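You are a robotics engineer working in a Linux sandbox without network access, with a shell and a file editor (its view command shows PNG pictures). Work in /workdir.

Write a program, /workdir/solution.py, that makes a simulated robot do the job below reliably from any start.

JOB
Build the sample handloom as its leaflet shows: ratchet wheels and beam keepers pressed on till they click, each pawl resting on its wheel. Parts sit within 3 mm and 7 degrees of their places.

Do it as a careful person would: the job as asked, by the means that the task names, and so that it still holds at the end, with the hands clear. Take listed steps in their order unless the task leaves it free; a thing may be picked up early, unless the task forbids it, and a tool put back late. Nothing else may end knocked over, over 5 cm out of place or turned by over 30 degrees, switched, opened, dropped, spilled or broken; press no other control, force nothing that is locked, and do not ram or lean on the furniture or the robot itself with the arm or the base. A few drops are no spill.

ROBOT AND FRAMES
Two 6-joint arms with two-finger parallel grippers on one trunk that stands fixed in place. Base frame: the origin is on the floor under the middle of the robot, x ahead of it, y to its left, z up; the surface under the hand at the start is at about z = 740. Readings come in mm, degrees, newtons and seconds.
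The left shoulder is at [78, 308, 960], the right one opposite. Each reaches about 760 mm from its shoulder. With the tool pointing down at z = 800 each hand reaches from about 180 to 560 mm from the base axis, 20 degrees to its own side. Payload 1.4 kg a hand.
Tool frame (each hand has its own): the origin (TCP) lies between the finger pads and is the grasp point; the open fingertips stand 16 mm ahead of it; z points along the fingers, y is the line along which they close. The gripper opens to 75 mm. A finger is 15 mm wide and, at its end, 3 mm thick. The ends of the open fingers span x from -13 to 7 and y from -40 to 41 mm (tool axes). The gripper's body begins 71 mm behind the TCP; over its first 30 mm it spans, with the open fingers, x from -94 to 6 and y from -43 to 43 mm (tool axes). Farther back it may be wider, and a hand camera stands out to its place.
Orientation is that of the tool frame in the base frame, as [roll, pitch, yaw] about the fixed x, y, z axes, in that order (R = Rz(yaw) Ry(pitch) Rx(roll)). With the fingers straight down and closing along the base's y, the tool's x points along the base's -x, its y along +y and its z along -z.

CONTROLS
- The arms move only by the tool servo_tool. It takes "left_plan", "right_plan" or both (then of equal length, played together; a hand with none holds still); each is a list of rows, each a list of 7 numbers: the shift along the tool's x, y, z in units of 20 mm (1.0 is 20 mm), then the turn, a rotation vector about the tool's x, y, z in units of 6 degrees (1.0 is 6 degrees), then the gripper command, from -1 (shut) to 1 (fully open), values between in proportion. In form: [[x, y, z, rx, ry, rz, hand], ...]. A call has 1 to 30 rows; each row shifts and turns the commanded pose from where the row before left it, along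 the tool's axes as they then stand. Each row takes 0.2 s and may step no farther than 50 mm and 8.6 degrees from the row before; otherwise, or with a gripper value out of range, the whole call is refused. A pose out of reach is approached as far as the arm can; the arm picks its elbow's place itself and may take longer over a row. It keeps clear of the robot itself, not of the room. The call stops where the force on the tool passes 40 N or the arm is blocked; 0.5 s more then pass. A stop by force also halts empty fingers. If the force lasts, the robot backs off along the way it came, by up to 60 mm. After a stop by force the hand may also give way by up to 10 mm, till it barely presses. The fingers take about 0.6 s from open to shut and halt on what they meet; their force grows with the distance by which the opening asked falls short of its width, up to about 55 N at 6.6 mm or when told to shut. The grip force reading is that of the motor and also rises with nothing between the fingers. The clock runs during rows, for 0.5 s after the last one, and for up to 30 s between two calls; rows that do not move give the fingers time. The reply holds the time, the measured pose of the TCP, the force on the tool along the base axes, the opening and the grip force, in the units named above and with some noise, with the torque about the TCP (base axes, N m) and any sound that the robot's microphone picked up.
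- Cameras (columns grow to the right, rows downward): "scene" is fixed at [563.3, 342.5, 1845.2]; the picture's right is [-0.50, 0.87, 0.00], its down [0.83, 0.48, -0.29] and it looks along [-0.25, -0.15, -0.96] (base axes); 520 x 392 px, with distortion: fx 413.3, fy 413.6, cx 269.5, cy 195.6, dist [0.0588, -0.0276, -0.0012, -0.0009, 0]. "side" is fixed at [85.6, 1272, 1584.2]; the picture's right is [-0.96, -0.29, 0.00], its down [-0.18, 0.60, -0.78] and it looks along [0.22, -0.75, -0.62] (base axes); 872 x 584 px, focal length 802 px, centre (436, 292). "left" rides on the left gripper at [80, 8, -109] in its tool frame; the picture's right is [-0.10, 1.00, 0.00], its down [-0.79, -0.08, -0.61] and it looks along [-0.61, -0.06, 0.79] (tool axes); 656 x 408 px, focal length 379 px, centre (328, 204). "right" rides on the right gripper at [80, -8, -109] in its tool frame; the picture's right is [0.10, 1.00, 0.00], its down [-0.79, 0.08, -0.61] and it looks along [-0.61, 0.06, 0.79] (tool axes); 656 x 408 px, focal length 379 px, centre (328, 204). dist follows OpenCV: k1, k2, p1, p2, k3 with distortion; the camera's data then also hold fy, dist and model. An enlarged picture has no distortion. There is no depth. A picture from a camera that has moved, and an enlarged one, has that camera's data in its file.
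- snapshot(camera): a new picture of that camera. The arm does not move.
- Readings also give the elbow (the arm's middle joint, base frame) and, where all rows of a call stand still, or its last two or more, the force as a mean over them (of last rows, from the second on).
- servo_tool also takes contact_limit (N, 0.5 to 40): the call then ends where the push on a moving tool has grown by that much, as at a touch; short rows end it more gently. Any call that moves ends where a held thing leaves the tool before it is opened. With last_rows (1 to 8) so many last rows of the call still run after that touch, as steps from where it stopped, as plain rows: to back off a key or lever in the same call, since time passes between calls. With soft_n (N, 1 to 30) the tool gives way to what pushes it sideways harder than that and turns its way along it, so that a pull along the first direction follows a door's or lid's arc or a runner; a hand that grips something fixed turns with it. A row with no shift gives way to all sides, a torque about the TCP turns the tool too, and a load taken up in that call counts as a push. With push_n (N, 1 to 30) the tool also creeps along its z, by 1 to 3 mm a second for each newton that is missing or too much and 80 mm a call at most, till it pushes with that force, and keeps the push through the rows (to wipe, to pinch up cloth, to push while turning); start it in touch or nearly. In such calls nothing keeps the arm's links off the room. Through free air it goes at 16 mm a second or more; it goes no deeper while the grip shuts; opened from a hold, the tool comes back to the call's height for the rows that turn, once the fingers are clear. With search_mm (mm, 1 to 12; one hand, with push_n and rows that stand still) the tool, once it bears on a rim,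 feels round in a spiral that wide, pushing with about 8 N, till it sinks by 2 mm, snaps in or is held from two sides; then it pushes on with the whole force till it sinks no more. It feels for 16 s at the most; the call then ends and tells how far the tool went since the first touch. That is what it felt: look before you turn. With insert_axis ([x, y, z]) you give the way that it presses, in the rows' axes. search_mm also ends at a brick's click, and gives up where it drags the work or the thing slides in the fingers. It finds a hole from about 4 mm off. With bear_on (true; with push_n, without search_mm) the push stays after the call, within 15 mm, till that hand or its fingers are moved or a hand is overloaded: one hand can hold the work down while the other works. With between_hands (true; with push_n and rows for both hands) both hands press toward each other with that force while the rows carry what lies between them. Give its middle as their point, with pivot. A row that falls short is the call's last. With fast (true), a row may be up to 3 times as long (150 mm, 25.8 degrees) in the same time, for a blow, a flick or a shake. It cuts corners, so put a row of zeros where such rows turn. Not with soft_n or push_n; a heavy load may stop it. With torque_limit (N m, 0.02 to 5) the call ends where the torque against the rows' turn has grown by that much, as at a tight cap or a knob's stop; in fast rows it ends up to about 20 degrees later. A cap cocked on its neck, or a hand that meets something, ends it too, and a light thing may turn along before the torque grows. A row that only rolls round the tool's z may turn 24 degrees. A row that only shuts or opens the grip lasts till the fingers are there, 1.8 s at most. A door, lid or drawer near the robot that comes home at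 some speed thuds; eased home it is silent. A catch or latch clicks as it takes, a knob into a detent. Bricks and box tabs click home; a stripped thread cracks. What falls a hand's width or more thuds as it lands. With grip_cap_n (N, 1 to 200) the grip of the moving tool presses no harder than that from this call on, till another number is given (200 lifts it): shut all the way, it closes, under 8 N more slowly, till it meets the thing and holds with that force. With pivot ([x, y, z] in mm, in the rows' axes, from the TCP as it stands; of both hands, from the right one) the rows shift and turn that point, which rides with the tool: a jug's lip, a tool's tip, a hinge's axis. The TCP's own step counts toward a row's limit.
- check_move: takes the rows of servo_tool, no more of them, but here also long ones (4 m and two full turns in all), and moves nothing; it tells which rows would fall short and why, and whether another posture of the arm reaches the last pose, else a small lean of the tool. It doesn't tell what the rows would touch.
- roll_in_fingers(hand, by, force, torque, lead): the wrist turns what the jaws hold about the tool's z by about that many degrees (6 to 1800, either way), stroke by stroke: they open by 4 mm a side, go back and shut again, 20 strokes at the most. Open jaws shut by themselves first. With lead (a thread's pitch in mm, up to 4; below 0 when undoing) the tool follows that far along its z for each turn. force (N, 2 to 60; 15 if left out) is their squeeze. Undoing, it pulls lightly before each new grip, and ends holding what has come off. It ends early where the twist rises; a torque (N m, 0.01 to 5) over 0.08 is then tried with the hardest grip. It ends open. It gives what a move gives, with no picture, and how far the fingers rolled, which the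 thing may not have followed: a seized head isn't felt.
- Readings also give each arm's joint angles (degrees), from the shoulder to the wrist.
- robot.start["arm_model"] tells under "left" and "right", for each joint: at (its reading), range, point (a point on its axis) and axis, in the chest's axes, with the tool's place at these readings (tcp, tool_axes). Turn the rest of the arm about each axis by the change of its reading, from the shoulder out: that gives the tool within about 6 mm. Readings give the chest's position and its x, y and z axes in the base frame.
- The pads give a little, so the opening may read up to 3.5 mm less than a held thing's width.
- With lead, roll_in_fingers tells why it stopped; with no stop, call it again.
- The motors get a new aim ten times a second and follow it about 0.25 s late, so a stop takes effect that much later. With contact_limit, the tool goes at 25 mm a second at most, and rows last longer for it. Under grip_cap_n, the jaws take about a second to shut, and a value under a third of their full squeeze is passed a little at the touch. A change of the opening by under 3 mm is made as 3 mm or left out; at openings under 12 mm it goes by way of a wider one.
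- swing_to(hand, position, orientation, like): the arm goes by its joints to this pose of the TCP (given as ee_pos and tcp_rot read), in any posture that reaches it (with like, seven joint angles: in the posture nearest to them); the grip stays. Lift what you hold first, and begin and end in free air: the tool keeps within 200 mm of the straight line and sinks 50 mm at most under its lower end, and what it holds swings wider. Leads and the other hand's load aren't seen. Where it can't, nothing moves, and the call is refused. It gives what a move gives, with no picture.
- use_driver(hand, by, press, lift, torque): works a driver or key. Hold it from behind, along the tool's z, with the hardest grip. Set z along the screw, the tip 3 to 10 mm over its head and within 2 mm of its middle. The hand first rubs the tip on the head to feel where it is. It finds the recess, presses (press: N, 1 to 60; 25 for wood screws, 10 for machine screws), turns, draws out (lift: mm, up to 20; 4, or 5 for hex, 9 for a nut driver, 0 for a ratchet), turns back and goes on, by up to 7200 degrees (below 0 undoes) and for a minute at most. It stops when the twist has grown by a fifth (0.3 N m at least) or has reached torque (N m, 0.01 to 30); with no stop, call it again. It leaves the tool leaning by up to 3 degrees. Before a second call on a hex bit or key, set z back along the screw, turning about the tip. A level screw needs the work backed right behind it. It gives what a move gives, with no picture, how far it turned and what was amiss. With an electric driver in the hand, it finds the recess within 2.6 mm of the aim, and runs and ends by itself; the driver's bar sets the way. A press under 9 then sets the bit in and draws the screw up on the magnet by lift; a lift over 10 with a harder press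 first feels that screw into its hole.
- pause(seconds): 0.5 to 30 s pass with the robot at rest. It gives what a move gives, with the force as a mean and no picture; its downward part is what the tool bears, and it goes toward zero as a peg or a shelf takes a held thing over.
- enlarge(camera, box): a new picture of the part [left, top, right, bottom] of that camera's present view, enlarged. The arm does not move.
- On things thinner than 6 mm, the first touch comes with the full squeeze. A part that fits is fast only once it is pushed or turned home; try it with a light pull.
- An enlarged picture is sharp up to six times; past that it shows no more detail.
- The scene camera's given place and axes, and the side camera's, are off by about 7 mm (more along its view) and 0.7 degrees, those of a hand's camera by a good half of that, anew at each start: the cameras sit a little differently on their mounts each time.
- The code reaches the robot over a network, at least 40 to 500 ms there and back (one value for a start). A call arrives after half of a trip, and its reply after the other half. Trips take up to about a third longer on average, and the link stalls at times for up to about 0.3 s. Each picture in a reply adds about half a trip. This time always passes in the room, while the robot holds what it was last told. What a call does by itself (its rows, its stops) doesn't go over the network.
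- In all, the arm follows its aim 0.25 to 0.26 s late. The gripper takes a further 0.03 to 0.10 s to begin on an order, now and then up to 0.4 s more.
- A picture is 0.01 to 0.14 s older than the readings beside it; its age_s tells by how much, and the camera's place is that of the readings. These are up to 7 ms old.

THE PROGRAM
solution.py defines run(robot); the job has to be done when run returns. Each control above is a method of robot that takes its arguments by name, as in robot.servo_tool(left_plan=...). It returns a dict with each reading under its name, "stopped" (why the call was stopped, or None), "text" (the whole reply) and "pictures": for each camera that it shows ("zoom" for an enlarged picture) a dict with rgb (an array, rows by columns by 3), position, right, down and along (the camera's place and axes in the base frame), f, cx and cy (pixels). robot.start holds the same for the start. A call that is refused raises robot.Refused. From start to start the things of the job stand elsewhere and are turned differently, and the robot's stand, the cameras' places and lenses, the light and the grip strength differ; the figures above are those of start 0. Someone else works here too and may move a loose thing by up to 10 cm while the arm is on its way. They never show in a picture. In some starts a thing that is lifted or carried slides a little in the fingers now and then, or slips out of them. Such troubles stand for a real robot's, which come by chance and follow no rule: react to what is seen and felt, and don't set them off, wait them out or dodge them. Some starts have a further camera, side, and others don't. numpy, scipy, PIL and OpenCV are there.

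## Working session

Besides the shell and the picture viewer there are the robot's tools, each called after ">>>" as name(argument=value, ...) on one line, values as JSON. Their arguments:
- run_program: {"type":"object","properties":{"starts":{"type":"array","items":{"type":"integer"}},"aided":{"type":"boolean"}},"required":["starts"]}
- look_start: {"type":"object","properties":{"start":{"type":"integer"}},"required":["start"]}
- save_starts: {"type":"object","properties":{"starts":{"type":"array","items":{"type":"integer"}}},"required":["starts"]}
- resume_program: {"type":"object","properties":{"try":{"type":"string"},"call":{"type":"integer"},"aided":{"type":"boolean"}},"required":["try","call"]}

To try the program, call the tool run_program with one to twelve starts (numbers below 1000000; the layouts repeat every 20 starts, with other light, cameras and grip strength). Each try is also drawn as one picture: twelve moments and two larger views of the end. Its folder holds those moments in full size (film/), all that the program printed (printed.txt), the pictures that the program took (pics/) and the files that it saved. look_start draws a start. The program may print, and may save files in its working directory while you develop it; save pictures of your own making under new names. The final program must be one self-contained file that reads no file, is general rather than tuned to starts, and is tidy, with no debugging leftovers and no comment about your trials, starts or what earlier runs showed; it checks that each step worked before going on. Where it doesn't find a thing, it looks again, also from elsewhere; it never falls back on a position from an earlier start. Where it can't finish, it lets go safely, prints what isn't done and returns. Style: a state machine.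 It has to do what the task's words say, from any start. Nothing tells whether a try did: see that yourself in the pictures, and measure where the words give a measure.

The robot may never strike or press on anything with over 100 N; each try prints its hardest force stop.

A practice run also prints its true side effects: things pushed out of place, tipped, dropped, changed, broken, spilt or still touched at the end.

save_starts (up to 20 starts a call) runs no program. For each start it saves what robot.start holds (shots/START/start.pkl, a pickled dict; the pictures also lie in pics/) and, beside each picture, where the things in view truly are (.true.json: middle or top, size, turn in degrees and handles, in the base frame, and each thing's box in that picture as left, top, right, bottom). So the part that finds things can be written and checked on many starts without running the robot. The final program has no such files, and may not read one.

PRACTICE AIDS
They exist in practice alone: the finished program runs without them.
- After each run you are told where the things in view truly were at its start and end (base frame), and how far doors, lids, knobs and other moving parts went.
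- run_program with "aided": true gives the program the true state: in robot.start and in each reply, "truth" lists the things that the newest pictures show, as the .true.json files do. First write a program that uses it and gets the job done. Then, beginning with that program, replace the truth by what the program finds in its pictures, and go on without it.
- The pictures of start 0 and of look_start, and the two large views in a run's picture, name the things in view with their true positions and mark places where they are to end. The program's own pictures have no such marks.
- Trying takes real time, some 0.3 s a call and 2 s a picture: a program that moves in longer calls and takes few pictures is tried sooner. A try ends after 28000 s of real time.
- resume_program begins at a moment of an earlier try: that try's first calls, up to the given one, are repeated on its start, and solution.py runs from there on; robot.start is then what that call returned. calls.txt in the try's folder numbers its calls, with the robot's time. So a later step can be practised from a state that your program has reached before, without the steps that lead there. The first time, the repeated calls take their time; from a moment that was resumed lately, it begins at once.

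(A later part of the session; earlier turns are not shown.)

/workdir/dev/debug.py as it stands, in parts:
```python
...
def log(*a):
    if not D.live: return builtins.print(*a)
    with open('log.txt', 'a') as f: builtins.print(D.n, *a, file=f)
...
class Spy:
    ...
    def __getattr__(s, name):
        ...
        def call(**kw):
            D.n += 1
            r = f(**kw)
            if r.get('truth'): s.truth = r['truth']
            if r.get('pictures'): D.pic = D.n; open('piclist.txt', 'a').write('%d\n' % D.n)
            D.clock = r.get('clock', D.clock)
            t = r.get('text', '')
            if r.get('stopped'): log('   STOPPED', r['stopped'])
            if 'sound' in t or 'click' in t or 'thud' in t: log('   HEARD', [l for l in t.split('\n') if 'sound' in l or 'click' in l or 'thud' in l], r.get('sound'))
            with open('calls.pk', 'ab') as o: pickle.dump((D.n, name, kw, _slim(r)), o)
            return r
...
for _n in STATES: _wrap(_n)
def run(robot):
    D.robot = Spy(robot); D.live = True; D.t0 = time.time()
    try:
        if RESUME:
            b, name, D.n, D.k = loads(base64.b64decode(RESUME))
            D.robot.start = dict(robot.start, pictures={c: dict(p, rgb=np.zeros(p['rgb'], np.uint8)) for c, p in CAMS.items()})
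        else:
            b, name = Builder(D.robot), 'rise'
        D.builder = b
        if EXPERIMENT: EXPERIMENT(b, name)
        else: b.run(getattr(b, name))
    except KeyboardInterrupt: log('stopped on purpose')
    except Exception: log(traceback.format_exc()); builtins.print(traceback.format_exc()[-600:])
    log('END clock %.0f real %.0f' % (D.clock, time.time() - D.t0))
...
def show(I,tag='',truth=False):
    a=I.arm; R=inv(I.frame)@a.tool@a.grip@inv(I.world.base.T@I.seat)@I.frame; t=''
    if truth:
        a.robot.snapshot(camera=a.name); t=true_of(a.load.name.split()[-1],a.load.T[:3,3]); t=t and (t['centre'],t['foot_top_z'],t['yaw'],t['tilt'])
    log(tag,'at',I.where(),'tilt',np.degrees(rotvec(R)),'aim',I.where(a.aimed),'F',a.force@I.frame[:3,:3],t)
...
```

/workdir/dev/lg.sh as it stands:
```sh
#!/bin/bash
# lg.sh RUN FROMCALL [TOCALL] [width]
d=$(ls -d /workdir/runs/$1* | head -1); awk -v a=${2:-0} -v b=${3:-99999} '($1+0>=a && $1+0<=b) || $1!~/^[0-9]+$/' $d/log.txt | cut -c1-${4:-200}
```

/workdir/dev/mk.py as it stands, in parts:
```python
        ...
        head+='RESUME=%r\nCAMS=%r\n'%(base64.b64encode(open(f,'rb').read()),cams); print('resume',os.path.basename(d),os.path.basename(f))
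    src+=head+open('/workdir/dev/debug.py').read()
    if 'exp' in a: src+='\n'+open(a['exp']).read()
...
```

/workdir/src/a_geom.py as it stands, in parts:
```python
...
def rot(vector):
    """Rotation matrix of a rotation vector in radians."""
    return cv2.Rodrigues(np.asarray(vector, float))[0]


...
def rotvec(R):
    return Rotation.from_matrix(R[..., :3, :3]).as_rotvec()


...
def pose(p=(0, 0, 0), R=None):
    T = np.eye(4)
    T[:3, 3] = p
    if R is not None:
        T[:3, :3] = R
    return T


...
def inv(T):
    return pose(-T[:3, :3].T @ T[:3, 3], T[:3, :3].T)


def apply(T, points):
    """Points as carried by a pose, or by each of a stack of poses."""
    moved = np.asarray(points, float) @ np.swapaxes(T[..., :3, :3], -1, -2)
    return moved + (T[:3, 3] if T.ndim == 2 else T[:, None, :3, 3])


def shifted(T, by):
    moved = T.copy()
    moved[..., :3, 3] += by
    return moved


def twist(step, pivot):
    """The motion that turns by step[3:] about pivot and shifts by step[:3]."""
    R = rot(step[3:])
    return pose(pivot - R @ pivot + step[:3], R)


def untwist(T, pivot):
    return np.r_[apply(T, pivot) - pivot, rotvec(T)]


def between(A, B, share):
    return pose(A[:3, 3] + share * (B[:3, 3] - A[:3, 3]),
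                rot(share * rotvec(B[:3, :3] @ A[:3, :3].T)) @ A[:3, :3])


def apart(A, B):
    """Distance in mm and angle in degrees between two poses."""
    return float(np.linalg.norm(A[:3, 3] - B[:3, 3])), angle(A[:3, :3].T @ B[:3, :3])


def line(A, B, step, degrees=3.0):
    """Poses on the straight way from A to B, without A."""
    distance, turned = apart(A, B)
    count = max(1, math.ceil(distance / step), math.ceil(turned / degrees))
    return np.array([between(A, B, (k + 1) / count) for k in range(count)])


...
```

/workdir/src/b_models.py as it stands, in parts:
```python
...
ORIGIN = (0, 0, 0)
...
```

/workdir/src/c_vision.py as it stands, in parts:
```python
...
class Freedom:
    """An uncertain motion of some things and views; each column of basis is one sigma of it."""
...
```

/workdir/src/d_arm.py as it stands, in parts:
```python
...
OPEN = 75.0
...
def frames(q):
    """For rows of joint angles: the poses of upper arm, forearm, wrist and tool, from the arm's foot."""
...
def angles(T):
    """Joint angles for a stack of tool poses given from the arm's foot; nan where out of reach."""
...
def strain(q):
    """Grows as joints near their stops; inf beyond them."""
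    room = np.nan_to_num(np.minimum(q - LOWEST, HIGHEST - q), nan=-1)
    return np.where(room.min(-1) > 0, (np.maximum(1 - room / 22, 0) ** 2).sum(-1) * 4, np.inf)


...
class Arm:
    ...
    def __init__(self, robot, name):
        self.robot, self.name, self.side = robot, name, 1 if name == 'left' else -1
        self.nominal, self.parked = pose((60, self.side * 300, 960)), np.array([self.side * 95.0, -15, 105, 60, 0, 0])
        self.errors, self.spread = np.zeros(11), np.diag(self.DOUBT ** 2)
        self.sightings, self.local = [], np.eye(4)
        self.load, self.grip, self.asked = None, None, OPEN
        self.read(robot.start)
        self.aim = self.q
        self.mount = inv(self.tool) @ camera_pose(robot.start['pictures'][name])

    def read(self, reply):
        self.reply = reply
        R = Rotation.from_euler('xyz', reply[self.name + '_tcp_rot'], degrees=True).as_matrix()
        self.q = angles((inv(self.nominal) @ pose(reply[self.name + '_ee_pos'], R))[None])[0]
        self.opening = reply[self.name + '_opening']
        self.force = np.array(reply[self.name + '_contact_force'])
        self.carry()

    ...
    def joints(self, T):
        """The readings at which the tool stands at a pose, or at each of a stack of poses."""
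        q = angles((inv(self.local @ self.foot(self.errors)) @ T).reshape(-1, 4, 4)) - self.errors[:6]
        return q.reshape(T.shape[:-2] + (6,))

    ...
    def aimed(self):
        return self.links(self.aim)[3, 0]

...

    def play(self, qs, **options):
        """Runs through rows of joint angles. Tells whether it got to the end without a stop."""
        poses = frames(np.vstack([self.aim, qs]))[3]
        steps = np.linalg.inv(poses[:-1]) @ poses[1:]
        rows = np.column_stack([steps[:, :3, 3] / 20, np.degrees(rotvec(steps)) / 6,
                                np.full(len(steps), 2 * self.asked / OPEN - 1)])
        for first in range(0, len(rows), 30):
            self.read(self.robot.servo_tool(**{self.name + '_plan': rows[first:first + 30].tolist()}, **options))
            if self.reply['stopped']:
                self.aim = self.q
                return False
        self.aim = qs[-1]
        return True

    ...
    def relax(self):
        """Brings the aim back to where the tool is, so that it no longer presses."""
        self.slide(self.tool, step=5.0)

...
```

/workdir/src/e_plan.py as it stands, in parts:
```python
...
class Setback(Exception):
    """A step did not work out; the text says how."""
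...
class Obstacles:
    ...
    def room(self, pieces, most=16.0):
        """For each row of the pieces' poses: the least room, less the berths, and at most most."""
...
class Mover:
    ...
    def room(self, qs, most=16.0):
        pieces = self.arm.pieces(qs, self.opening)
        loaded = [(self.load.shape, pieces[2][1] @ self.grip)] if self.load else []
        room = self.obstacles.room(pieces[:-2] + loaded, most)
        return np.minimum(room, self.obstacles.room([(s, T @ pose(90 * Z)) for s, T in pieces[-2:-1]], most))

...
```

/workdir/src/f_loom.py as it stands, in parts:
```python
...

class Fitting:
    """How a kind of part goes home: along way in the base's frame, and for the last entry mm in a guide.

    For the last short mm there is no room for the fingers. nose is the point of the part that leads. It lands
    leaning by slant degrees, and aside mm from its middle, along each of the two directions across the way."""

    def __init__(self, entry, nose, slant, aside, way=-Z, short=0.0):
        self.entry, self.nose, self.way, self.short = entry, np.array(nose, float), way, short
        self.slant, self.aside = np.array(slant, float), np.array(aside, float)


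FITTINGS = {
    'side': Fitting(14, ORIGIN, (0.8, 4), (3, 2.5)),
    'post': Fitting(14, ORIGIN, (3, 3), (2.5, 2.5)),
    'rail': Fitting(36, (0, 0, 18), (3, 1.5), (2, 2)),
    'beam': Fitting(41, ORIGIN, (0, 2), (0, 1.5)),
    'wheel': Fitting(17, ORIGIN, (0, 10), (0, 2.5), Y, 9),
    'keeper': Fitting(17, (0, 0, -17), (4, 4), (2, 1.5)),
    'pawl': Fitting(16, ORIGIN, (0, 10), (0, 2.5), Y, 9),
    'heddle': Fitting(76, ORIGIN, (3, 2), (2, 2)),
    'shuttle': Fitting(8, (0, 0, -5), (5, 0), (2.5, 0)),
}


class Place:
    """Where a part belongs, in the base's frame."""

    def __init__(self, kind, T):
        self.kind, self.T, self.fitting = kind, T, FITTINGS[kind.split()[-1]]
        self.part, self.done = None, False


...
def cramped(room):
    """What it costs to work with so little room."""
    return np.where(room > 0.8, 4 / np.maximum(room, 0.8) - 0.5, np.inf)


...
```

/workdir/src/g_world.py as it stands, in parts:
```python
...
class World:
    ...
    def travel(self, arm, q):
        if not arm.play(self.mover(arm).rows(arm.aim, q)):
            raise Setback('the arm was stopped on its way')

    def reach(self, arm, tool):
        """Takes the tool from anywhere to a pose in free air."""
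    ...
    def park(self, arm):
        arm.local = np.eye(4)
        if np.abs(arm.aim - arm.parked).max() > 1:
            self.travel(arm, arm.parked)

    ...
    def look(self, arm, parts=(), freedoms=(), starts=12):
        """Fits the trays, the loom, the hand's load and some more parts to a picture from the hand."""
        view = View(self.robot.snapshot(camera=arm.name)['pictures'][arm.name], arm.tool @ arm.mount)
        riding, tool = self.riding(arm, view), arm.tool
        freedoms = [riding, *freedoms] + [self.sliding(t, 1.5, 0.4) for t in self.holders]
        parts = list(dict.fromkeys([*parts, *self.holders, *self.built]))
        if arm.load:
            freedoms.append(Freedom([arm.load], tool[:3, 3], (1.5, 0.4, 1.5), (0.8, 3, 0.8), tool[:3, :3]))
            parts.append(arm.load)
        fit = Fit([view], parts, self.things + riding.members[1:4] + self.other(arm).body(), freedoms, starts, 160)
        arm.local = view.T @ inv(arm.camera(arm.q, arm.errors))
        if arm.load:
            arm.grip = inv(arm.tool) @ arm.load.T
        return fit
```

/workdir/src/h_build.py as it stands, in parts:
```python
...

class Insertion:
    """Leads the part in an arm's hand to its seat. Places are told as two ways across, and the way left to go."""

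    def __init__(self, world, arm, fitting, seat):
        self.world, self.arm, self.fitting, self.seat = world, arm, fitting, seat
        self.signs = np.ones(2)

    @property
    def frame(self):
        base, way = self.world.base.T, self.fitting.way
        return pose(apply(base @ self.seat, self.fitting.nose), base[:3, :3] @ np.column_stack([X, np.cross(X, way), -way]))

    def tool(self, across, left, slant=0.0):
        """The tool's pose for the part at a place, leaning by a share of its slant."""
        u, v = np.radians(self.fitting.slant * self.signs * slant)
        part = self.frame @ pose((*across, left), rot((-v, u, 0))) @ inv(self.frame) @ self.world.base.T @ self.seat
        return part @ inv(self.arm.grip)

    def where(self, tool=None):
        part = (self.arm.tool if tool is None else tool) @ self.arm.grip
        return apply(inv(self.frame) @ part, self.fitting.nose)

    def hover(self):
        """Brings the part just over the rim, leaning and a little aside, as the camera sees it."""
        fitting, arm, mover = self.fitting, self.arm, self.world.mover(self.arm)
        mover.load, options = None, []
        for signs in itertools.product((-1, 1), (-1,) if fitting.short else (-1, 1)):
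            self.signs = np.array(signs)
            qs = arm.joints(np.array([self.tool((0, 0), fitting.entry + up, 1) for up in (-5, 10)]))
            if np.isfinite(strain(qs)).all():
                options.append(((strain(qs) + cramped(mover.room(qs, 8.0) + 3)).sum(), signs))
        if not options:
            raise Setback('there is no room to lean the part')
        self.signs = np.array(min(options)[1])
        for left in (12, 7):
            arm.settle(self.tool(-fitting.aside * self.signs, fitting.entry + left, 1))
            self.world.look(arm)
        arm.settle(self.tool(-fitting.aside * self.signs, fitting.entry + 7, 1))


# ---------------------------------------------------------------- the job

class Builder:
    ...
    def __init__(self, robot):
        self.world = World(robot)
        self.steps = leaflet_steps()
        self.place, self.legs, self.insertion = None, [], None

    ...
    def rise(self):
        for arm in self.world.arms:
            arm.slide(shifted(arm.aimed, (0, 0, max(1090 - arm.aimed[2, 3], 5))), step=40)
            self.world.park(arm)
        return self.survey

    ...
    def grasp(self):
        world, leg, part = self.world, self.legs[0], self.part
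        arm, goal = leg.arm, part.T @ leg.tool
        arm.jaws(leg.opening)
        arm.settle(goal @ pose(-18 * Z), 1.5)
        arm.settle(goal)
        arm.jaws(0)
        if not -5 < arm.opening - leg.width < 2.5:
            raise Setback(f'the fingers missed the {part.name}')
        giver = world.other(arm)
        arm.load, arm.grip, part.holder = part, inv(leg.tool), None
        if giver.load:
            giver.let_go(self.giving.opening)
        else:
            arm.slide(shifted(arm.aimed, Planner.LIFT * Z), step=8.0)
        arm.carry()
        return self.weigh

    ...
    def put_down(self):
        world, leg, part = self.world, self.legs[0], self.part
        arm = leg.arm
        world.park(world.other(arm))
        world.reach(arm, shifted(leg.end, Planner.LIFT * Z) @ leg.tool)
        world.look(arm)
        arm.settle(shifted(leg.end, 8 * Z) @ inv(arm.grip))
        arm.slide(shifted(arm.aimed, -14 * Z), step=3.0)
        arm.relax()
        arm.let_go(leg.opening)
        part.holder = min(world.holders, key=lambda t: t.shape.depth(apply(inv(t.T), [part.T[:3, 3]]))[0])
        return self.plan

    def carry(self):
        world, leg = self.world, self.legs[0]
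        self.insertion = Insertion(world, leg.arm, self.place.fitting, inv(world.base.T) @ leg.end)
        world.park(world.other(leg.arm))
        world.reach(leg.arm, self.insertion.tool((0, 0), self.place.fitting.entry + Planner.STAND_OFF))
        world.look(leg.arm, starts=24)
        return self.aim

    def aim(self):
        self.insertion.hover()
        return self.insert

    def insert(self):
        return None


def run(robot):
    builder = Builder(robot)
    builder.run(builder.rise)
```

```bash
cd /workdir
python3 - <<'E'
import re
p='/workdir/src/d_arm.py'; s=open(p).read()
a=s.index("    def play(self"); 
s=s[:a]+'''    def play(self, qs):
        """Runs through rows of joint angles."""
        poses = frames(np.vstack([self.aim, qs]))[3]
        steps = np.linalg.inv(poses[:-1]) @ poses[1:]
        rows = np.column_stack([steps[:, :3, 3] / 20, np.degrees(rotvec(steps)) / 6,
                                np.full(len(steps), 2 * self.asked / OPEN - 1)])
        for first in range(0, len(rows), 30):
            self.read(self.robot.servo_tool(**{self.name + '_plan': rows[first:first + 30].tolist()}))
            if self.reply['stopped']:
                self.aim = self.q
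                raise Setback(f'the {self.name} arm was stopped: {self.reply["stopped"]}')
        self.aim = qs[-1]

    def slide(self, goal, step=12.0):
        """Moves the aim straight to goal; against something that holds it, the tool stays behind and presses."""
        qs = self.joints(line(self.aimed, goal, step))
        if not np.isfinite(qs).all():
            raise Setback('the way is out of reach')
        self.play(qs)

    def settle(self, goal, within=1.0, tries=4):
        """In free air: goes straight to goal, and trims away what the joints' friction leaves."""
        self.slide(goal)
        for _ in range(tries):
            distance, turned = apart(self.tool, goal)
            if distance < within and turned < 0.5 * within:
                break
            self.aim = self.joints(between(goal, self.tool, 0.7))
            self.slide(goal)

    def jaws(self, opening):
        self.asked = float(np.clip(opening, 0, OPEN))
        self.play(np.tile(self.aim, (3, 1)))

    def take(self, part, grip):
        self.load, self.grip, self.flush, part.holder = part, grip, grip, None

    def let_go(self, opening):
        """Opens the fingers and draws them back."""
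        self.load = None
        self.jaws(opening)
        self.slide(self.aimed @ pose(-45 * Z), step=8.0)
'''
s=s.replace("self.load, self.grip, self.asked = None, None, OPEN","self.load, self.grip, self.flush, self.asked = None, None, None, OPEN")
open(p,'w').write(s)

p='/workdir/src/g_world.py'; s=open(p).read()
s=s.replace('''        if not arm.play(self.mover(arm).rows(arm.aim, q)):
            raise Setback('the arm was stopped on its way')
''','''        arm.play(self.mover(arm).rows(arm.aim, q))
        if apart(arm.tool, arm.aimed)[0] > 12:
            arm.aim = arm.q
''')
s=s.replace('''        if arm.load:
            freedoms.append(Freedom([arm.load], tool[:3, 3], (1.5, 0.4, 1.5), (0.8, 3, 0.8), tool[:3, :3]))
''','''        if arm.load:
            slipped = untwist(arm.grip @ inv(arm.flush), np.zeros(3)) * (1, 0, 1, 0, 1, 0)
            arm.load.T = tool @ twist(slipped, np.zeros(3)) @ arm.flush
            freedoms.append(Freedom([arm.load], tool[:3, 3], (1.5, 0.4, 1.5), (0.5, 3, 0.5), tool[:3, :3]))
''')
open(p,'w').write(s)

p='/workdir/src/f_loom.py'; s=open(p).read()
a=s.index("class Fitting:"); b=s.index("class Place:")
s=s[:a]+'''class Fitting:
    """How a kind of part goes home, along way in the base's frame.

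    With entry mm to go it can first touch something, with rim mm it lands on the rim of its guide, with caught
    mm the guide holds it all round, and for the last short mm there is no room for the fingers. nose is the point
    of the part that leads. Along each of the two directions across the way, it lands leaning by slant degrees and
    aside mm from its middle."""

    def __init__(self, entry, rim, caught, nose, slant, aside, way=-Z, short=0.0, clicks=False):
        self.entry, self.rim, self.caught, self.way, self.short, self.clicks = entry, rim, caught, way, short, clicks
        self.nose, self.slant, self.aside = (np.array(v, float) for v in (nose, slant, aside))


FITTINGS = {
    'side': Fitting(17, 16, 8, ORIGIN, (1, 6), (3, 3.5)),
    'post': Fitting(16, 14.5, 10, ORIGIN, (4, 4), (3, 2.5)),
    'rail': Fitting(37, 18, 14, (0, 0, 18), (6, 0), (3, 0)),
    'beam': Fitting(43, 24, 24, ORIGIN, (0, 0), (0, 0)),
    'wheel': Fitting(19, 17, 13, (0, 0, 0), (0, 10), (0, 2.5), Y, 7, True),
    'keeper': Fitting(18, 17, 13, (0, 0, -17), (6, 0), (3, 0), clicks=True),
    'pawl': Fitting(18, 16, 12, ORIGIN, (0, 10), (0, 2.5), Y, 7),
    'heddle': Fitting(79, 77, 69, ORIGIN, (6, 2), (3, 2)),
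    'shuttle': Fitting(9, 8, 5, (0, 0, -5), (5, 0), (3, 0)),
}


'''+s[b:]
open(p,'w').write(s)

p='/workdir/src/h_build.py'; s=open(p).read()
a=s.index("class Insertion:"); b=s.index("# ---------------------------------------------------------------- the job")
s=s[:a]+'''class Insertion:
    """Leads the part in an arm's hand to its seat. Places are told as two ways across, and the way left to go.

    The arm is too soft to hit a narrow guide at once. So the part lands leaning and a little aside, with its low
    edge over the opening, and is pushed across under a light press till that edge meets the guide's wall."""

    LIGHT, FIRM, HOVER = 3.0, 9.0, 8.0

    def __init__(self, world, arm, fitting, seat):
        self.world, self.arm, self.fitting, self.seat = world, arm, fitting, seat
        self.signs, self.across, self.left, self.slant = np.ones(2), np.zeros(2), 0.0, 1.0

    @property
    def frame(self):
        base, way = self.world.base.T, self.fitting.way
        return pose(apply(base @ self.seat, self.fitting.nose), base[:3, :3] @ np.column_stack([X, np.cross(X, way), -way]))

    def tool(self, across, left, slant=0.0):
        """The tool's pose for the part at a place, leaning by a share of its slant."""
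        u, v = np.radians(self.fitting.slant * self.signs * slant)
        part = self.frame @ pose((*across, left), rot((-v, u, 0))) @ inv(self.frame) @ self.world.base.T @ self.seat
        return part @ inv(self.arm.grip)

    def where(self, tool=None):
        part = (self.arm.tool if tool is None else tool) @ self.arm.grip
        return apply(inv(self.frame) @ part, self.fitting.nose)

    def lead(self, across, left):
        self.across, self.left = np.array(across), left
        self.arm.slide(self.tool(across, left, self.slant), step=2.5)

    def choose_lean(self):
        """Takes the way of leaning that leaves the most room."""
        fitting, arm, mover, options = self.fitting, self.arm, self.world.mover(self.arm), []
        for signs in itertools.product((-1, 1), (-1,) if fitting.short else (-1, 1)):
            self.signs = np.array(signs)
            qs = arm.joints(np.array([self.tool(-fitting.aside * self.signs * share, fitting.entry + 5, 1) for share in (0, 1)]))
            if np.isfinite(strain(qs)).all():
                options.append(((strain(qs) + cramped(mover.room(qs, 8.0) + 3)).sum(), signs))
        if not options:
            raise Setback('there is no room to lean the part')
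        self.signs = np.array(min(options)[1])

    def hover(self):
        """Brings the part before its guide as the camera sees it."""
        self.across, self.left, self.slant = -self.fitting.aside * self.signs, self.fitting.entry + self.HOVER, 1.0
        self.arm.settle(self.tool(self.across, self.left + 3, 1), 2.0)
        self.world.look(self.arm)
        self.arm.settle(self.tool(self.across, self.left, 1), 1.5)

    def land(self, off):
        """Lowers the part on to the rim, steering it on the way. Tells whether it got that far."""
        fitting = self.fitting
        spot, low = off - fitting.aside * self.signs, fitting.rim - self.LIGHT
        while self.left > low:
            at = self.where()
            if at[2] - self.left > 6:
                return False
            step = 3 if self.left > fitting.entry - 4 else 5
            self.lead(self.across + 0.6 * (spot - at[:2]), max(self.left - step, low))
        return self.where()[2] < fitting.rim + 4

    def sweep(self, beyond):
        """Pushes the part across till it is beyond its middle by so much, or sinks."""
        start = self.where()[2]
        self.left = start - self.LIGHT
        for _ in range(9):
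            at = self.where()
            lacking = (beyond - at[:2] * self.signs) * (self.fitting.aside > 0)
            more = (lacking > 0) & ((self.across - at[:2]) * self.signs < np.minimum(8 + 8 * lacking, 24))
            if at[2] < start - 2.5 or not more.any():
                return
            self.lead(self.across + 3.5 * more * self.signs, min(self.left, at[2] - self.LIGHT))

    def sink(self):
        """Presses the part on till it stalls, and sets it upright once it is caught. Tells whether it is home."""
        while True:
            at = self.where()
            if at[2] - self.left > self.FIRM or at[2] < self.fitting.short - 3:
                return at[2] < self.fitting.short + 2.5
            caught = at[2] < self.fitting.caught
            self.slant = self.slant * (0.3 if caught else 1)
            step = np.clip(self.left / 2, 4, 15) if caught else 4
            self.lead(at[:2] + (0.3 if caught else 0.7) * (self.across - at[:2]), self.left - step)

    def go_home(self):
        self.choose_lean()
        rng = np.random.default_rng(0)
        for attempt in range(12):
            if attempt % 3 == 0:
                self.hover()
            if self.land(rng.normal(size=2) * min(0.15 * attempt, 0.8)):
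                for beyond in (0.3, 0.8, 1.6, 2.6):
                    self.sweep(beyond)
                    if self.sink():
                        return
            self.slant = 1.0
            self.lead(self.where()[:2], self.where()[2])
            self.lead(-self.fitting.aside * self.signs, self.fitting.entry + self.HOVER)
        raise Setback(f'the {self.arm.load.name} does not go in')

    def ease(self):
        """Takes the strain off the arm, so that it does not spring when the fingers open."""
        at, self.slant = self.where(), 0.0
        self.lead(at[:2], at[2] - 2)


'''+s[b:]
s=s.replace('''            arm.slide(shifted(arm.aimed, (0, 0, max(1090 - arm.aimed[2, 3], 5))), step=40)
            self.world.park(arm)''','''            self.world.travel(arm, np.r_[arm.q[0], arm.parked[1:5], arm.q[5]])
            self.world.park(arm)''')
s=s.replace("self.place, self.legs, self.insertion = None, [], None","self.place, self.legs, self.giving, self.insertion = None, [], None, None")
s=s.replace("arm.load, arm.grip, part.holder = part, inv(leg.tool), None","arm.take(part, inv(leg.tool))")
s=s.replace("        arm.relax()\n","        arm.slide(shifted(arm.tool, -2 * Z), step=5.0)\n")
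a=s.index("        return self.aim\n"); b=s.index("def run(robot):")
s=s[:a]+'''        return self.insert

    def insert(self):
        self.insertion.go_home()
        return self.release

    def release(self):
        leg = self.legs.pop(0)
        self.insertion.ease()
        leg.arm.let_go(leg.opening)
        self.part.T, self.part.holder = self.world.base.T @ self.insertion.seat, self.world.base
        return self.check

    def check(self):
        world, part, arm = self.world, self.part, self.insertion.arm
        fit = world.look(arm, [part], [Freedom([part], part.T[:3, 3], 1.5, 2)], 24)
        distance, turned = apart(part.T, world.base.T @ self.insertion.seat)
        log('   placed', distance, turned)
        if fit.support[part] < 0.35 or distance > 3 or turned > 6:
            raise Setback(f'the {part.name} is not in its place')
        part.T = world.base.T @ self.insertion.seat
        world.built.append(part)
        self.place.done = True
        return self.choose


'''+s[b:]
open(p,'w').write(s)

p='/workdir/dev/debug.py'; s=open(p).read()
s=s.replace('''            if 'sound' in t or 'click' in t or 'thud' in t: log('   HEARD', [l for l in t.split('\\n') if 'sound' in l or 'click' in l or 'thud' in l], r.get('sound'))''',
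'''            odd = [l for l in t.split('\\n') if not l.startswith(('left_', 'right_', 'chest', 'left j', 'right j', 'clock'))]
            if odd and name == 'servo_tool': log('   TEXT', odd, {k: v for k, v in r.items() if not k.startswith(('left', 'right', 'chest', 'clock', 'text', 'pictures', 'truth'))})''')
s+='''
def _trace(name):
    f = getattr(Insertion, name)
    def g(s, *a, **k):
        r = f(s, *a, **k)
        if name == 'lead': show(s, '      ')
        else: show(s, '    %s %s -> %s' % (name, s.signs if name == 'hover' else '', r))
        return r
    setattr(Insertion, name, g)
for _n in ('lead', 'hover', 'land', 'sweep', 'sink'): _trace(_n)
'''
open(p,'w').write(s)
E
python3 dev/mk.py "stop=name=='spot' and s.place.kind=='wheel'"
```

```text
1765 lines
```

>>> run_program(starts=[10,3,0,4])

```text
start 10: the program ran to its end; ended at 347 s after 233 calls; force stops 0; side effects: sampler side1 is still touched; picture: runs/017_start10/film.png
truly, at the start (base frame, mm): loom base middle [343.0, 262.0, 751.0], turned -90.0 degrees; pinned loom side middle [368.0, 643.0, 801.0], turned 0.0 degrees; cross rail middle [368.0, 595.0, 771.0], turned 0.0 degrees; cloth beam middle [353.0, 31.0, 772.0], turned -93.0 degrees; pawl middle [374.0, -133.0, 751.0], turned -3.0 degrees; heddle post middle [245.0, 488.0, 804.0], turned -90.0 degrees; plain loom side middle [368.0, 697.0, 801.0], turned 0.0 degrees; cross rail middle [368.0, 553.0, 771.0], turned 0.0 degrees; warp beam middle [349.0, -33.0, 772.0], turned -93.0 degrees; pawl middle [452.0, -137.0, 751.0], turned -3.0 degrees; heddle post middle [489.0, 487.0, 804.0], turned -90.0 degrees; heddle middle [367.0, 511.0, 794.0], turned 0.0 degrees; sample shuttle middle [346.0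, -81.0, 755.0], turned -93.0 degrees; beam keeper middle [236.0, -173.0, 764.0], turned -3.0 degrees; beam keeper middle [306.0, -177.0, 764.0], turned -3.0 degrees; beam keeper middle [375.0, -181.0, 764.0], turned -3.0 degrees
truly, at the end (base frame, mm): loom base middle [343.0, 262.0, 751.0], turned -90.0 degrees; pinned loom side middle [368.0, 643.0, 801.0], turned 0.0 degrees; cross rail middle [368.0, 595.0, 771.0], turned 0.0 degrees; cloth beam middle [353.0, 31.0, 772.0], turned -93.0 degrees; pawl middle [374.0, -133.0, 751.0], turned -3.0 degrees; heddle post middle [245.0, 488.0, 804.0], turned -90.0 degrees; plain loom side middle [432.0, 262.0, 816.0], turned -90.0 degrees; cross rail middle [368.0, 553.0, 771.0], turned 0.0 degrees; warp beam middle [349.0, -33.0, 772.0], turned -93.0 degrees; pawl middle [452.0, -137.0, 751.0], turned -3.0 degrees; heddle post middle [489.0, 487.0, 804.0], turned -90.0 degrees; heddle middle [367.0, 511.0, 794.0], turned 0.0 degrees; sample shuttle middle [346.0, -81.0, 755.0], turned -93.0 degrees; beam keeper middle [236.0, -173.0, 764.0], turned -3.0 degrees; beam keeper middle [306.0, -177.0, 764.0], turned -3.0 degrees; beam keeper middle [375.0, -181.0, 764.0], turned -3.0 degrees
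Traceback (most recent call last):
  File "solution.py", line 1742, in run
    else: b.run(getattr(b, name))
          ~~~~~^^^^^^^^^^^^^^^^^^
  File "solution.py", line 1497, in run
    state = state()
  File "solution.py", line 1726, in state
    try: return f(s, *a, **k)
                ~^^^^^^^^^^^^
  File "solution.py", line 1616, in insert
    self.insertion.go_home()
    ~~~~~~~~~~~~~~~~~~~~~~^^
  File "solution.py", line 1477, in go_home
    raise Setback(f'the {self.arm.load.name} does not go in')
<run_path>.Setback: the plain side does not go in

start 3: the program ran to its end; ended at 712 s after 460 calls; force stops 0; side effects: sampler rail1 is still touched; picture: runs/017_start3/film.png
truly, at the start (base frame, mm): loom base middle [343.0, 245.0, 751.0], turned -175.0 degrees; pinned loom side middle [336.0, 660.0, 801.0], turned -9.0 degrees; cross rail middle [328.0, 612.0, 771.0], turned -9.0 degrees; cloth beam middle [375.0, 45.0, 772.0], turned -98.0 degrees; pawl middle [384.0, -120.0, 751.0], turned -8.0 degrees; heddle post middle [190.0, 526.0, 804.0], turned -99.0 degrees; plain loom side middle [345.0, 713.0, 801.0], turned -9.0 degrees; cross rail middle [321.0, 571.0, 771.0], turned -9.0 degrees; warp beam middle [367.0, -18.0, 772.0], turned -98.0 degrees; pawl middle [462.0, -130.0, 751.0], turned -8.0 degrees; heddle post middle [431.0, 486.0, 804.0], turned -99.0 degrees; heddle middle [314.0, 530.0, 794.0], turned -9.0 degrees; sample shuttle middle [360.0, -66.0, 755.0], turned -98.0 degrees; beam keeper middle [243.0, -149.0, 764.0], turned -8.0 degrees; beam keeper middle [313.0, -158.0, 764.0], turned -8.0 degrees; beam keeper middle [382.0, -168.0, 764.0], turned -8.0 degrees
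truly, at the end (base frame, mm): loom base middle [344.0, 245.0, 751.0], turned -175.0 degrees; pinned loom side middle [353.0, 150.0, 800.0], turned 5.0 degrees; cross rail middle [217.0, 232.0, 814.0], turned -85.0 degrees; cloth beam middle [375.0, 45.0, 772.0], turned -98.0 degrees; pawl middle [384.0, -120.0, 751.0], turned -8.0 degrees; heddle post middle [338.0, 308.0, 800.0], turned 5.0 degrees; plain loom side middle [336.0, 329.0, 800.0], turned 5.0 degrees; cross rail middle [473.0, 261.0, 855.0], turned -85.0 degrees; warp beam middle [367.0, -18.0, 772.0], turned -98.0 degrees; pawl middle [462.0, -130.0, 751.0], turned -8.0 degrees; heddle post middle [350.0, 181.0, 800.0], turned -174.0 degrees; heddle middle [314.0, 530.0, 794.0], turned -9.0 degrees; sample shuttle middle [360.0, -66.0, 755.0], turned -98.0 degrees; beam keeper middle [243.0, -149.0, 764.0], turned -8.0 degrees; beam keeper middle [313.0, -158.0, 764.0], turned -8.0 degrees; beam keeper middle [382.0, -168.0, 764.0], turned -8.0 degrees
Traceback (most recent call last):
  File "solution.py", line 1742, in run
    else: b.run(getattr(b, name))
          ~~~~~^^^^^^^^^^^^^^^^^^
  File "solution.py", line 1497, in run
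    state = state()
  File "solution.py", line 1726, in state
    try: return f(s, *a, **k)
                ~^^^^^^^^^^^^
  File "solution.py", line 1616, in insert
    self.insertion.go_home()
    ~~~~~~~~~~~~~~~~~~~~~~^^
  File "solution.py", line 1477, in go_home
    raise Setback(f'the {self.arm.load.name} does not go in')
<run_path>.Setback: the rail does not go in

start 0: the program ran to its end; ended at 480 s after 396 calls; force stops 0; side effects: sampler side1 is still touched; picture: runs/017_start0/film.png
truly, at the start (base frame, mm): loom base middle [345.0, 172.0, 751.0], turned -89.0 degrees; pinned loom side middle [328.0, 560.0, 801.0], turned 3.0 degrees; cross rail middle [330.0, 512.0, 771.0], turned 3.0 degrees; cloth beam middle [358.0, -59.0, 772.0], turned -93.0 degrees; pawl middle [380.0, -223.0, 751.0], turned -3.0 degrees; heddle post middle [215.0, 397.0, 804.0], turned -87.0 degrees; plain loom side middle [325.0, 614.0, 801.0], turned 3.0 degrees; cross rail middle [333.0, 470.0, 771.0], turned 3.0 degrees; warp beam middle [355.0, -123.0, 772.0], turned -93.0 degrees; pawl middle [458.0, -227.0, 751.0], turned -3.0 degrees; heddle post middle [459.0, 411.0, 804.0], turned -87.0 degrees; heddle middle [335.0, 428.0, 794.0], turned 3.0 degrees; sample shuttle middle [352.0, -171.0, 755.0], turned -93.0 degrees; beam keeper middle [201.0, -278.0, 760.0], turned 171.0 degrees; beam keeper middle [312.0, -267.0, 764.0], turned -3.0 degrees; beam keeper middle [356.0, -289.0, 765.0], turned -3.0 degrees
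truly, at the end (base frame, mm): loom base middle [341.0, 176.0, 751.0], turned -89.0 degrees; pinned loom side middle [328.0, 560.0, 801.0], turned 3.0 degrees; cross rail middle [330.0, 512.0, 771.0], turned 3.0 degrees; cloth beam middle [358.0, -59.0, 772.0], turned -93.0 degrees; pawl middle [380.0, -223.0, 751.0], turned -3.0 degrees; heddle post middle [215.0, 397.0, 804.0], turned -87.0 degrees; plain loom side middle [424.0, 186.0, 827.0], turned -88.0 degrees; cross rail middle [333.0, 470.0, 771.0], turned 3.0 degrees; warp beam middle [355.0, -123.0, 772.0], turned -93.0 degrees; pawl middle [458.0, -227.0, 751.0], turned -3.0 degrees; heddle post middle [459.0, 411.0, 804.0], turned -87.0 degrees; heddle middle [335.0, 428.0, 794.0], turned 3.0 degrees; sample shuttle middle [352.0, -171.0, 755.0], turned -93.0 degrees; beam keeper middle [201.0, -278.0, 760.0], turned 171.0 degrees; beam keeper middle [312.0, -267.0, 764.0], turned -3.0 degrees; beam keeper middle [356.0, -289.0, 765.0], turned -3.0 degrees
Traceback (most recent call last):
  File "solution.py", line 1742, in run
    else: b.run(getattr(b, name))
          ~~~~~^^^^^^^^^^^^^^^^^^
  File "solution.py", line 1497, in run
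    state = state()
  File "solution.py", line 1726, in state
    try: return f(s, *a, **k)
                ~^^^^^^^^^^^^
  File "solution.py", line 1616, in insert
    self.insertion.go_home()
    ~~~~~~~~~~~~~~~~~~~~~~^^
  File "solution.py", line 1477, in go_home
    raise Setback(f'the {self.arm.load.name} does not go in')
<run_path>.Setback: the plain side does not go in

start 4: the program ran to its end; ended at 616 s after 518 calls; force stops 0; side effects: sampler rail1 is still touched; picture: runs/017_start4/film.png
truly, at the start (base frame, mm): loom base middle [420.0, 212.0, 751.0], turned -89.0 degrees; pinned loom side middle [393.0, 600.0, 801.0], turned -5.0 degrees; cross rail middle [389.0, 552.0, 771.0], turned -5.0 degrees; cloth beam middle [389.0, -33.0, 772.0], turned -88.0 degrees; pawl middle [427.0, -194.0, 751.0], turned 2.0 degrees; heddle post middle [259.0, 454.0, 804.0], turned -95.0 degrees; plain loom side middle [397.0, 653.0, 801.0], turned -5.0 degrees; cross rail middle [386.0, 510.0, 771.0], turned -5.0 degrees; warp beam middle [392.0, -97.0, 772.0], turned -88.0 degrees; pawl middle [505.0, -190.0, 751.0], turned 2.0 degrees; heddle post middle [502.0, 434.0, 804.0], turned -95.0 degrees; heddle middle [382.0, 468.0, 794.0], turned -5.0 degrees; sample shuttle middle [393.0, -145.0, 755.0], turned -88.0 degrees; beam keeper middle [293.0, -247.0, 764.0], turned 2.0 degrees; beam keeper middle [363.0, -244.0, 764.0], turned 2.0 degrees; beam keeper middle [433.0, -241.0, 764.0], turned 2.0 degrees
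truly, at the end (base frame, mm): loom base middle [416.0, 209.0, 751.0], turned -87.0 degrees; pinned loom side middle [321.0, 205.0, 800.0], turned -87.0 degrees; cross rail middle [409.0, 337.0, 814.0], turned 3.0 degrees; cloth beam middle [389.0, -33.0, 772.0], turned -88.0 degrees; pawl middle [427.0, -194.0, 751.0], turned 2.0 degrees; heddle post middle [480.0, 213.0, 800.0], turned -87.0 degrees; plain loom side middle [501.0, 214.0, 800.0], turned -87.0 degrees; cross rail middle [419.0, 79.0, 854.0], turned 3.0 degrees; warp beam middle [392.0, -97.0, 772.0], turned -88.0 degrees; pawl middle [505.0, -190.0, 751.0], turned 2.0 degrees; heddle post middle [352.0, 206.0, 800.0], turned 93.0 degrees; heddle middle [382.0, 468.0, 794.0], turned -5.0 degrees; sample shuttle middle [393.0, -145.0, 755.0], turned -88.0 degrees; beam keeper middle [293.0, -247.0, 764.0], turned 2.0 degrees; beam keeper middle [363.0, -244.0, 764.0], turned 2.0 degrees; beam keeper middle [433.0, -241.0, 764.0], turned 2.0 degrees
Traceback (most recent call last):
  File "solution.py", line 1742, in run
    else: b.run(getattr(b, name))
          ~~~~~^^^^^^^^^^^^^^^^^^
  File "solution.py", line 1497, in run
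    state = state()
  File "solution.py", line 1726, in state
    try: return f(s, *a, **k)
                ~^^^^^^^^^^^^
  File "solution.py", line 1616, in insert
    self.insertion.go_home()
    ~~~~~~~~~~~~~~~~~~~~~~^^
  File "solution.py", line 1477, in go_home
    raise Setback(f'the {self.arm.load.name} does not go in')
<run_path>.Setback: the rail does not go in
```

```bash
cd /workdir; sed -i "s/builtins.print(traceback.format_exc()\[-600:\])/builtins.print(traceback.format_exc()[-100:])/" dev/debug.py; grep -n "==" runs/017_start10/log.txt | head -20; dev/lg.sh 017_start10 50 105 170
```

```text
1:0 == rise  clock 0 real 0
2:4 == survey  clock 11 real 5
20:8 == calibrate  clock 11 real 24
41:30 == lay_out  clock 76 real 58
42:30 == choose  clock 76 real 58
43:30 == plan plain side clock 76 real 58
44:30 == spot plain side clock 76 real 58
47:36 == grasp plain side clock 84 real 63
48:43 == weigh plain side clock 96 real 71
50:44 == plan plain side clock 96 real 72
51:44 == carry plain side clock 96 real 72
53:46 == insert plain side clock 103 real 80
50    fit 42 sc 126 cam [ 0.5 -0.2 -1.2] 0.2 | fittings tray 0.90/106 [-0.2  0.4  0. ] 0.0 | base 0.95/157 [-0.2 -0.1  0. ] 0.0 | plain side 0.91/160 [ 1.  -0.4 -1.2] 0.5
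53     hover [1 1] -> None at [-2.8 -3.4 25.1] tilt [-6.   1.  -0.1] aim [-3.  -3.5 25. ] F [-0.2  3.5 -1.8] 
54        at [-3.7 -3.5 24.2] tilt [-6.  1.  0.] aim [-3.1 -3.5 22. ] F [ 0.4  7.1 -2.5] 
55        at [-2.9 -3.5 20.5] tilt [-5.9  1.  -0. ] aim [-2.7 -3.6 19. ] F [ 0.3 -1.5 -2.2] 
56        at [-3.3 -1.2 19.7] tilt [-5.5  1.  -0. ] aim [-2.7 -3.5 16. ] F [ 0.4  2.8 -2.1] 
57        at [-2.3 -4.4 15. ] tilt [-5.8  1.  -0. ] aim [-2.6 -4.9 13. ] F [-0.   1.2  0.6] 
57     land  -> True at [-2.3 -4.4 15. ] tilt [-5.8  1.  -0. ] aim [-2.6 -4.9 13. ] F [-0.   1.2  0.6] 
58        at [ 0.  -2.4 14.9] tilt [-5.6  1.  -0. ] aim [ 0.9 -1.4 12. ] F [ 0.2 -2.5 -1.5] 
59        at [ 2.7  0.1 14.9] tilt [-5.9  1.2  0.1] aim [ 4.4  2.1 11.9] F [-1.8 -4.9 -2.4] 
60        at [ 2.5  0.8 15.2] tilt [-6.3  1.3  0. ] aim [ 4.4  5.6 11.9] F [-1.1 -2.9 -1. ] 
60     sweep  -> None at [ 2.5  0.8 15.2] tilt [-6.3  1.3  0. ] aim [ 4.4  5.6 11.9] F [-1.1 -2.9 -1. ] 
61        at [ 2.3  1.5 13.6] tilt [-6.1  1.3 -0. ] aim [3.9 4.1 7.9] F [-1.7  1.4 -0.2] 
62        at [ 2.2  1.8 12.6] tilt [-6.1  1.  -0. ] aim [3.4 3.4 3.9] F [-1.5  0.4  1.9] 
63        at [ 2.3  1.9 10.9] tilt [-6.1  0.6 -0. ] aim [ 3.   2.9 -0.1] F [-2.   0.9  2.3] 
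63     sink  -> False at [ 2.3  1.9 10.9] tilt [-6.1  0.6 -0. ] aim [ 3.   2.9 -0.1] F [-2.   0.9  2.3] 
63     sweep  -> None at [ 2.3  1.9 10.9] tilt [-6.1  0.6 -0. ] aim [ 3.   2.9 -0.1] F [-2.   0.9  2.3] 
64        at [ 2.3  1.7 11.4] tilt [-6.   0.6  0. ] aim [2.8 2.6 3.9] F [-1.5  1.5  0.2] 
65        at [ 2.1  1.8 10.4] tilt [-6.   0.6  0. ] aim [ 2.7  2.3 -0.1] F [-3.3  1.9  3.6] 
65     sink  -> False at [ 2.1  1.8 10.4] tilt [-6.   0.6  0. ] aim [ 2.7  2.3 -0.1] F [-3.3  1.9  3.6] 
65     sweep  -> None at [ 2.1  1.8 10.4] tilt [-6.   0.6  0. ] aim [ 2.7  2.3 -0.1] F [-3.3  1.9  3.6] 
66        at [ 2.1  1.7 10.8] tilt [-5.9  0.6  0.1] aim [2.5 2.2 3.4] F [-1.6  1.1  1.8] 
67        at [1.9 1.7 9.9] tilt [-5.9  0.4 -0. ] aim [ 2.4  2.  -0.6] F [-1.3  1.2  2.6] 
67     sink  -> False at [1.9 1.7 9.9] tilt [-5.9  0.4 -0. ] aim [ 2.4  2.  -0.6] F [-1.3  1.2  2.6] 
68        at [ 2.3  1.2 12.8] tilt [-6.1  1.4 -0. ] aim [5.9 5.5 6.9] F [-3.1 -6.7 -2. ] 
69        at [ 2.5  2.2 13.7] tilt [-6.9  1.7  0. ] aim [9.4 9.  6.9] F [-3.4  2.1  0.6] 
70        at [ 2.8  2.4 14.5] tilt [-7.2  2.1  0. ] aim [12.9 12.5  6.9] F [-3.5 -4.1  1.3] 
70     sweep  -> None at [ 2.8  2.4 14.5] tilt [-7.2  2.1  0. ] aim [12.9 12.5  6.9] F [-3.5 -4.1  1.3] 
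71        at [ 2.6  2.6 14.1] tilt [-6.9  1.9  0. ] aim [9.9 9.5 2.9] F [-3.1  1.7  2.1] 
71     sink  -> False at [ 2.6  2.6 14.1] tilt [-6.9  1.9  0. ] aim [9.9 9.5 2.9] F [-3.1  1.7  2.1] 
72        at [ 0.5  1.2 14.3] tilt [-6.3  1.7  0. ] aim [ 2.6  2.6 14.1] F [ 1.2  2.9 -2. ] 
73        at [-3.7 -2.5 26.1] tilt [-5.9  1.6 -0.1] aim [-3.  -3.5 25. ] F [ 0.5  0.9 -3.1] 
74        at [-3.7 -3.3 24.4] tilt [-5.9  1.6 -0.1] aim [-2.5 -4.1 22. ] F [ 0.4  0.9 -1.4] 
75        at [-3.8 -3.8 21.8] tilt [-5.9  1.6 -0.1] aim [-2.1 -4.2 19. ] F [ 1.1  0.4 -1.8] 
76        at [-3.4 -2.5 19.7] tilt [-5.6  1.6 -0.1] aim [-1.5 -4.  16. ] F [ 0.6  1.3 -1.7] 
77        at [-3.2 -3.5 17.7] tilt [-5.6  1.6 -0.1] aim [-1.2 -4.6 13. ] F [-0.2 -0.4 -1.4] 
77     land  -> True at [-3.2 -3.5 17.7] tilt [-5.6  1.6 -0.1] aim [-1.2 -4.6 13. ] F [-0.2 -0.4 -1.4] 
78        at [-0.8 -1.  17.2] tilt [-5.7  1.6 -0.1] aim [ 2.3 -1.1 14.7] F [-0.5 -0.5 -1.3] 
79        at [ 3.   2.5 17.8] tilt [-5.6  1.7 -0.1] aim [ 5.8  2.4 14.2] F [-0.8 -5.2 -3.4] 
79     sweep  -> None at [ 3.   2.5 17.8] tilt [-5.6  1.7 -0.1] aim [ 5.8  2.4 14.2] F [-0.8 -5.2 -3.4] 
80        at [ 3.2  4.  15.9] tilt [-5.4  1.5 -0.1] aim [ 4.9  2.4 10.2] F [-0.3  0.3 -0.6] 
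81        at [ 4.8  4.7 14.2] tilt [-5.3  1.1 -0. ] aim [4.4 2.9 6.2] F [-1.2 -0.5  0.2] 
82        at [ 6.2  5.2 12.8] tilt [-5.2  0.5 -0. ] aim [4.5 3.5 2.2] F [ 0.  -2.2  1.5] 
82     sink  -> False at [ 6.2  5.2 12.8] tilt [-5.2  0.5 -0. ] aim [4.5 3.5 2.2] F [ 0.  -2.2  1.5] 
82     sweep  -> None at [ 6.2  5.2 12.8] tilt [-5.2  0.5 -0. ] aim [4.5 3.5 2.2] F [ 0.  -2.2  1.5] 
83        at [ 6.9  4.6 13.2] tilt [-5.5  0.6 -0. ] aim [5.  4.  5.8] F [-0.3 -2.  -0.2] 
84        at [ 7.5  5.3 12.7] tilt [-5.4  0.5 -0.1] aim [5.6 4.2 1.8] F [-0.6 -2.6  2.5] 
84     sink  -> False at [ 7.5  5.3 12.7] tilt [-5.4  0.5 -0.1] aim [5.6 4.2 1.8] F [-0.6 -2.6  2.5] 
84     sweep  -> None at [ 7.5  5.3 12.7] tilt [-5.4  0.5 -0.1] aim [5.6 4.2 1.8] F [-0.6 -2.6  2.5] 
85        at [ 9.6  4.8 13.2] tilt [-5.5  0.6 -0.1] aim [6.2 4.5 5.7] F [-1.3 -4.1 -1.3] 
86        at [10.6  7.9 12.5] tilt [-5.1  0.4 -0.2] aim [7.2 4.6 1.7] F [-0.9  0.2  2.4] 
86     sink  -> False at [10.6  7.9 12.5] tilt [-5.1  0.4 -0.2] aim [7.2 4.6 1.7] F [-0.9  0.2  2.4] 
86     sweep  -> None at [10.6  7.9 12.5] tilt [-5.1  0.4 -0.2] aim [7.2 4.6 1.7] F [-0.9  0.2  2.4] 
87        at [10.4  6.9 12.6] tilt [-5.4  0.5 -0.1] aim [8.2 5.6 5.5] F [-0.9 -2.4 -0.3] 
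88        at [10.6  7.5 12.3] tilt [-5.3  0.4 -0.1] aim [8.9 6.  1.5] F [-1.8 -1.5  1.1] 
88     sink  -> False at [10.6  7.5 12.3] tilt [-5.3  0.4 -0.1] aim [8.9 6.  1.5] F [-1.8 -1.5  1.1] 
89        at [12.6  7.7 15.1] tilt [-5.6  0.5 -0. ] aim [10.6  7.5 12.3] F [ 0.2 -7.8 -2.8] 
90        at [ 0.9 -3.5 24.3] tilt [-6.1  0.4 -0. ] aim [-3.  -3.5 25. ] F [ 1.   2.8 -2. ] 
91        at [-1.8 -3.2 23.2] tilt [-6.   0.4 -0.1] aim [-5.4 -3.4 22. ] F [-0.3  1.2 -2.2] 
92        at [-3.  -2.5 22.1] tilt [-5.8  0.4 -0. ] aim [-6.2 -3.5 19. ] F [-0.2 -0.3 -1.5] 
93        at [-2.4 -1.3 20.1] tilt [-5.6  0.4 -0. ] aim [-6.4 -4.1 16. ] F [ 1.   0.7 -1.1] 
94        at [-3.1 -0.9 19.3] tilt [-5.2  0.6 -0.1] aim [-6.8 -5.4 13. ] F [-0.2  3.7  2. ] 
94     land  -> True at [-3.1 -0.9 19.3] tilt [-5.2  0.6 -0.1] aim [-6.8 -5.4 13. ] F [-0.2  3.7  2. ] 
95        at [-1.5 -1.8 19.3] tilt [-5.6  0.6 -0. ] aim [-3.3 -1.9 16.3] F [ 0.2 -4.2 -2.7] 
96        at [ 1.7  1.5 17.5] tilt [-5.8  0.6 -0.1] aim [ 0.2  1.6 16.3] F [-1.4 -3.6 -2.5] 
96     sweep  -> None at [ 1.7  1.5 17.5] tilt [-5.8  0.6 -0.1] aim [ 0.2  1.6 16.3] F [-1.4 -3.6 -2.5] 
97        at [ 1.9  2.1 17.2] tilt [-5.7  0.6 -0.1] aim [ 0.6  1.6 12.3] F [-0.2 -1.1  0.1] 
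98        at [ 2.   2.6 17.1] tilt [-5.6  0.6 -0.1] aim [1.  1.7 8.3] F [-1.1  0.7  2.5] 
99        at [ 1.7  2.5 16.3] tilt [-5.6  0.7 -0. ] aim [1.3 2.  4.3] F [-1.9  1.4  3.6] 
99     sink  -> False at [ 1.7  2.5 16.3] tilt [-5.6  0.7 -0. ] aim [1.3 2.  4.3] F [-1.9  1.4  3.6] 
99     sweep  -> None at [ 1.7  2.5 16.3] tilt [-5.6  0.7 -0. ] aim [1.3 2.  4.3] F [-1.9  1.4  3.6] 
100        at [ 1.6  2.1 16.8] tilt [-5.7  0.7  0. ] aim [1.4 2.2 9.3] F [-1.6 -0.1  1.4] 
101        at [ 1.6  2.4 16.4] tilt [-5.6  0.7 -0. ] aim [1.5 2.1 5.3] F [-2.3 -0.2  2. ] 
101     sink  -> False at [ 1.6  2.4 16.4] tilt [-5.6  0.7 -0. ] aim [1.5 2.1 5.3] F [-2.3 -0.2  2. ] 
101     sweep  -> None at [ 1.6  2.4 16.4] tilt [-5.6  0.7 -0. ] aim [1.5 2.1 5.3] F [-2.3 -0.2  2. ] 
102        at [ 1.6  1.9 16.8] tilt [-5.7  0.7  0. ] aim [1.5 2.2 9.4] F [-1.3 -2.3 -0.4] 
103        at [ 1.6  2.3 16.4] tilt [-5.7  0.7 -0.1] aim [1.5 2.1 5.4] F [-1.5 -1.5  1.2] 
103     sink  -> False at [ 1.6  2.3 16.4] tilt [-5.7  0.7 -0.1] aim [1.5 2.1 5.4] F [-1.5 -1.5  1.2] 
104        at [ 1.7  2.5 19.1] tilt [-6.1  1.6 -0. ] aim [ 5.   5.6 13.4] F [-2.2 -4.4 -1. ] 
105        at [ 2.2  2.9 19.7] tilt [-6.7  1.8 -0. ] aim [ 8.5  9.1 13.4] F [-2.3 -2.7 -0.6] 
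  File "solution.py", line 1742, in run
    else: b.run(getattr(b, name))
          ~~~~~^^^^^^^^^^^^^^^^^^
  File "solution.py", line 1497, in run
    state = state()
  File "solution.py", line 1726, in state
    try: return f(s, *a, **k)
                ~^^^^^^^^^^^^
  File "solution.py", line 1616, in insert
    self.insertion.go_home()
    ~~~~~~~~~~~~~~~~~~~~~~^^
  File "solution.py", line 1477, in go_home
    raise Setback(f'the {self.arm.load.name} does not go in')
<run_path>.Setback: the plain side does not go in
```

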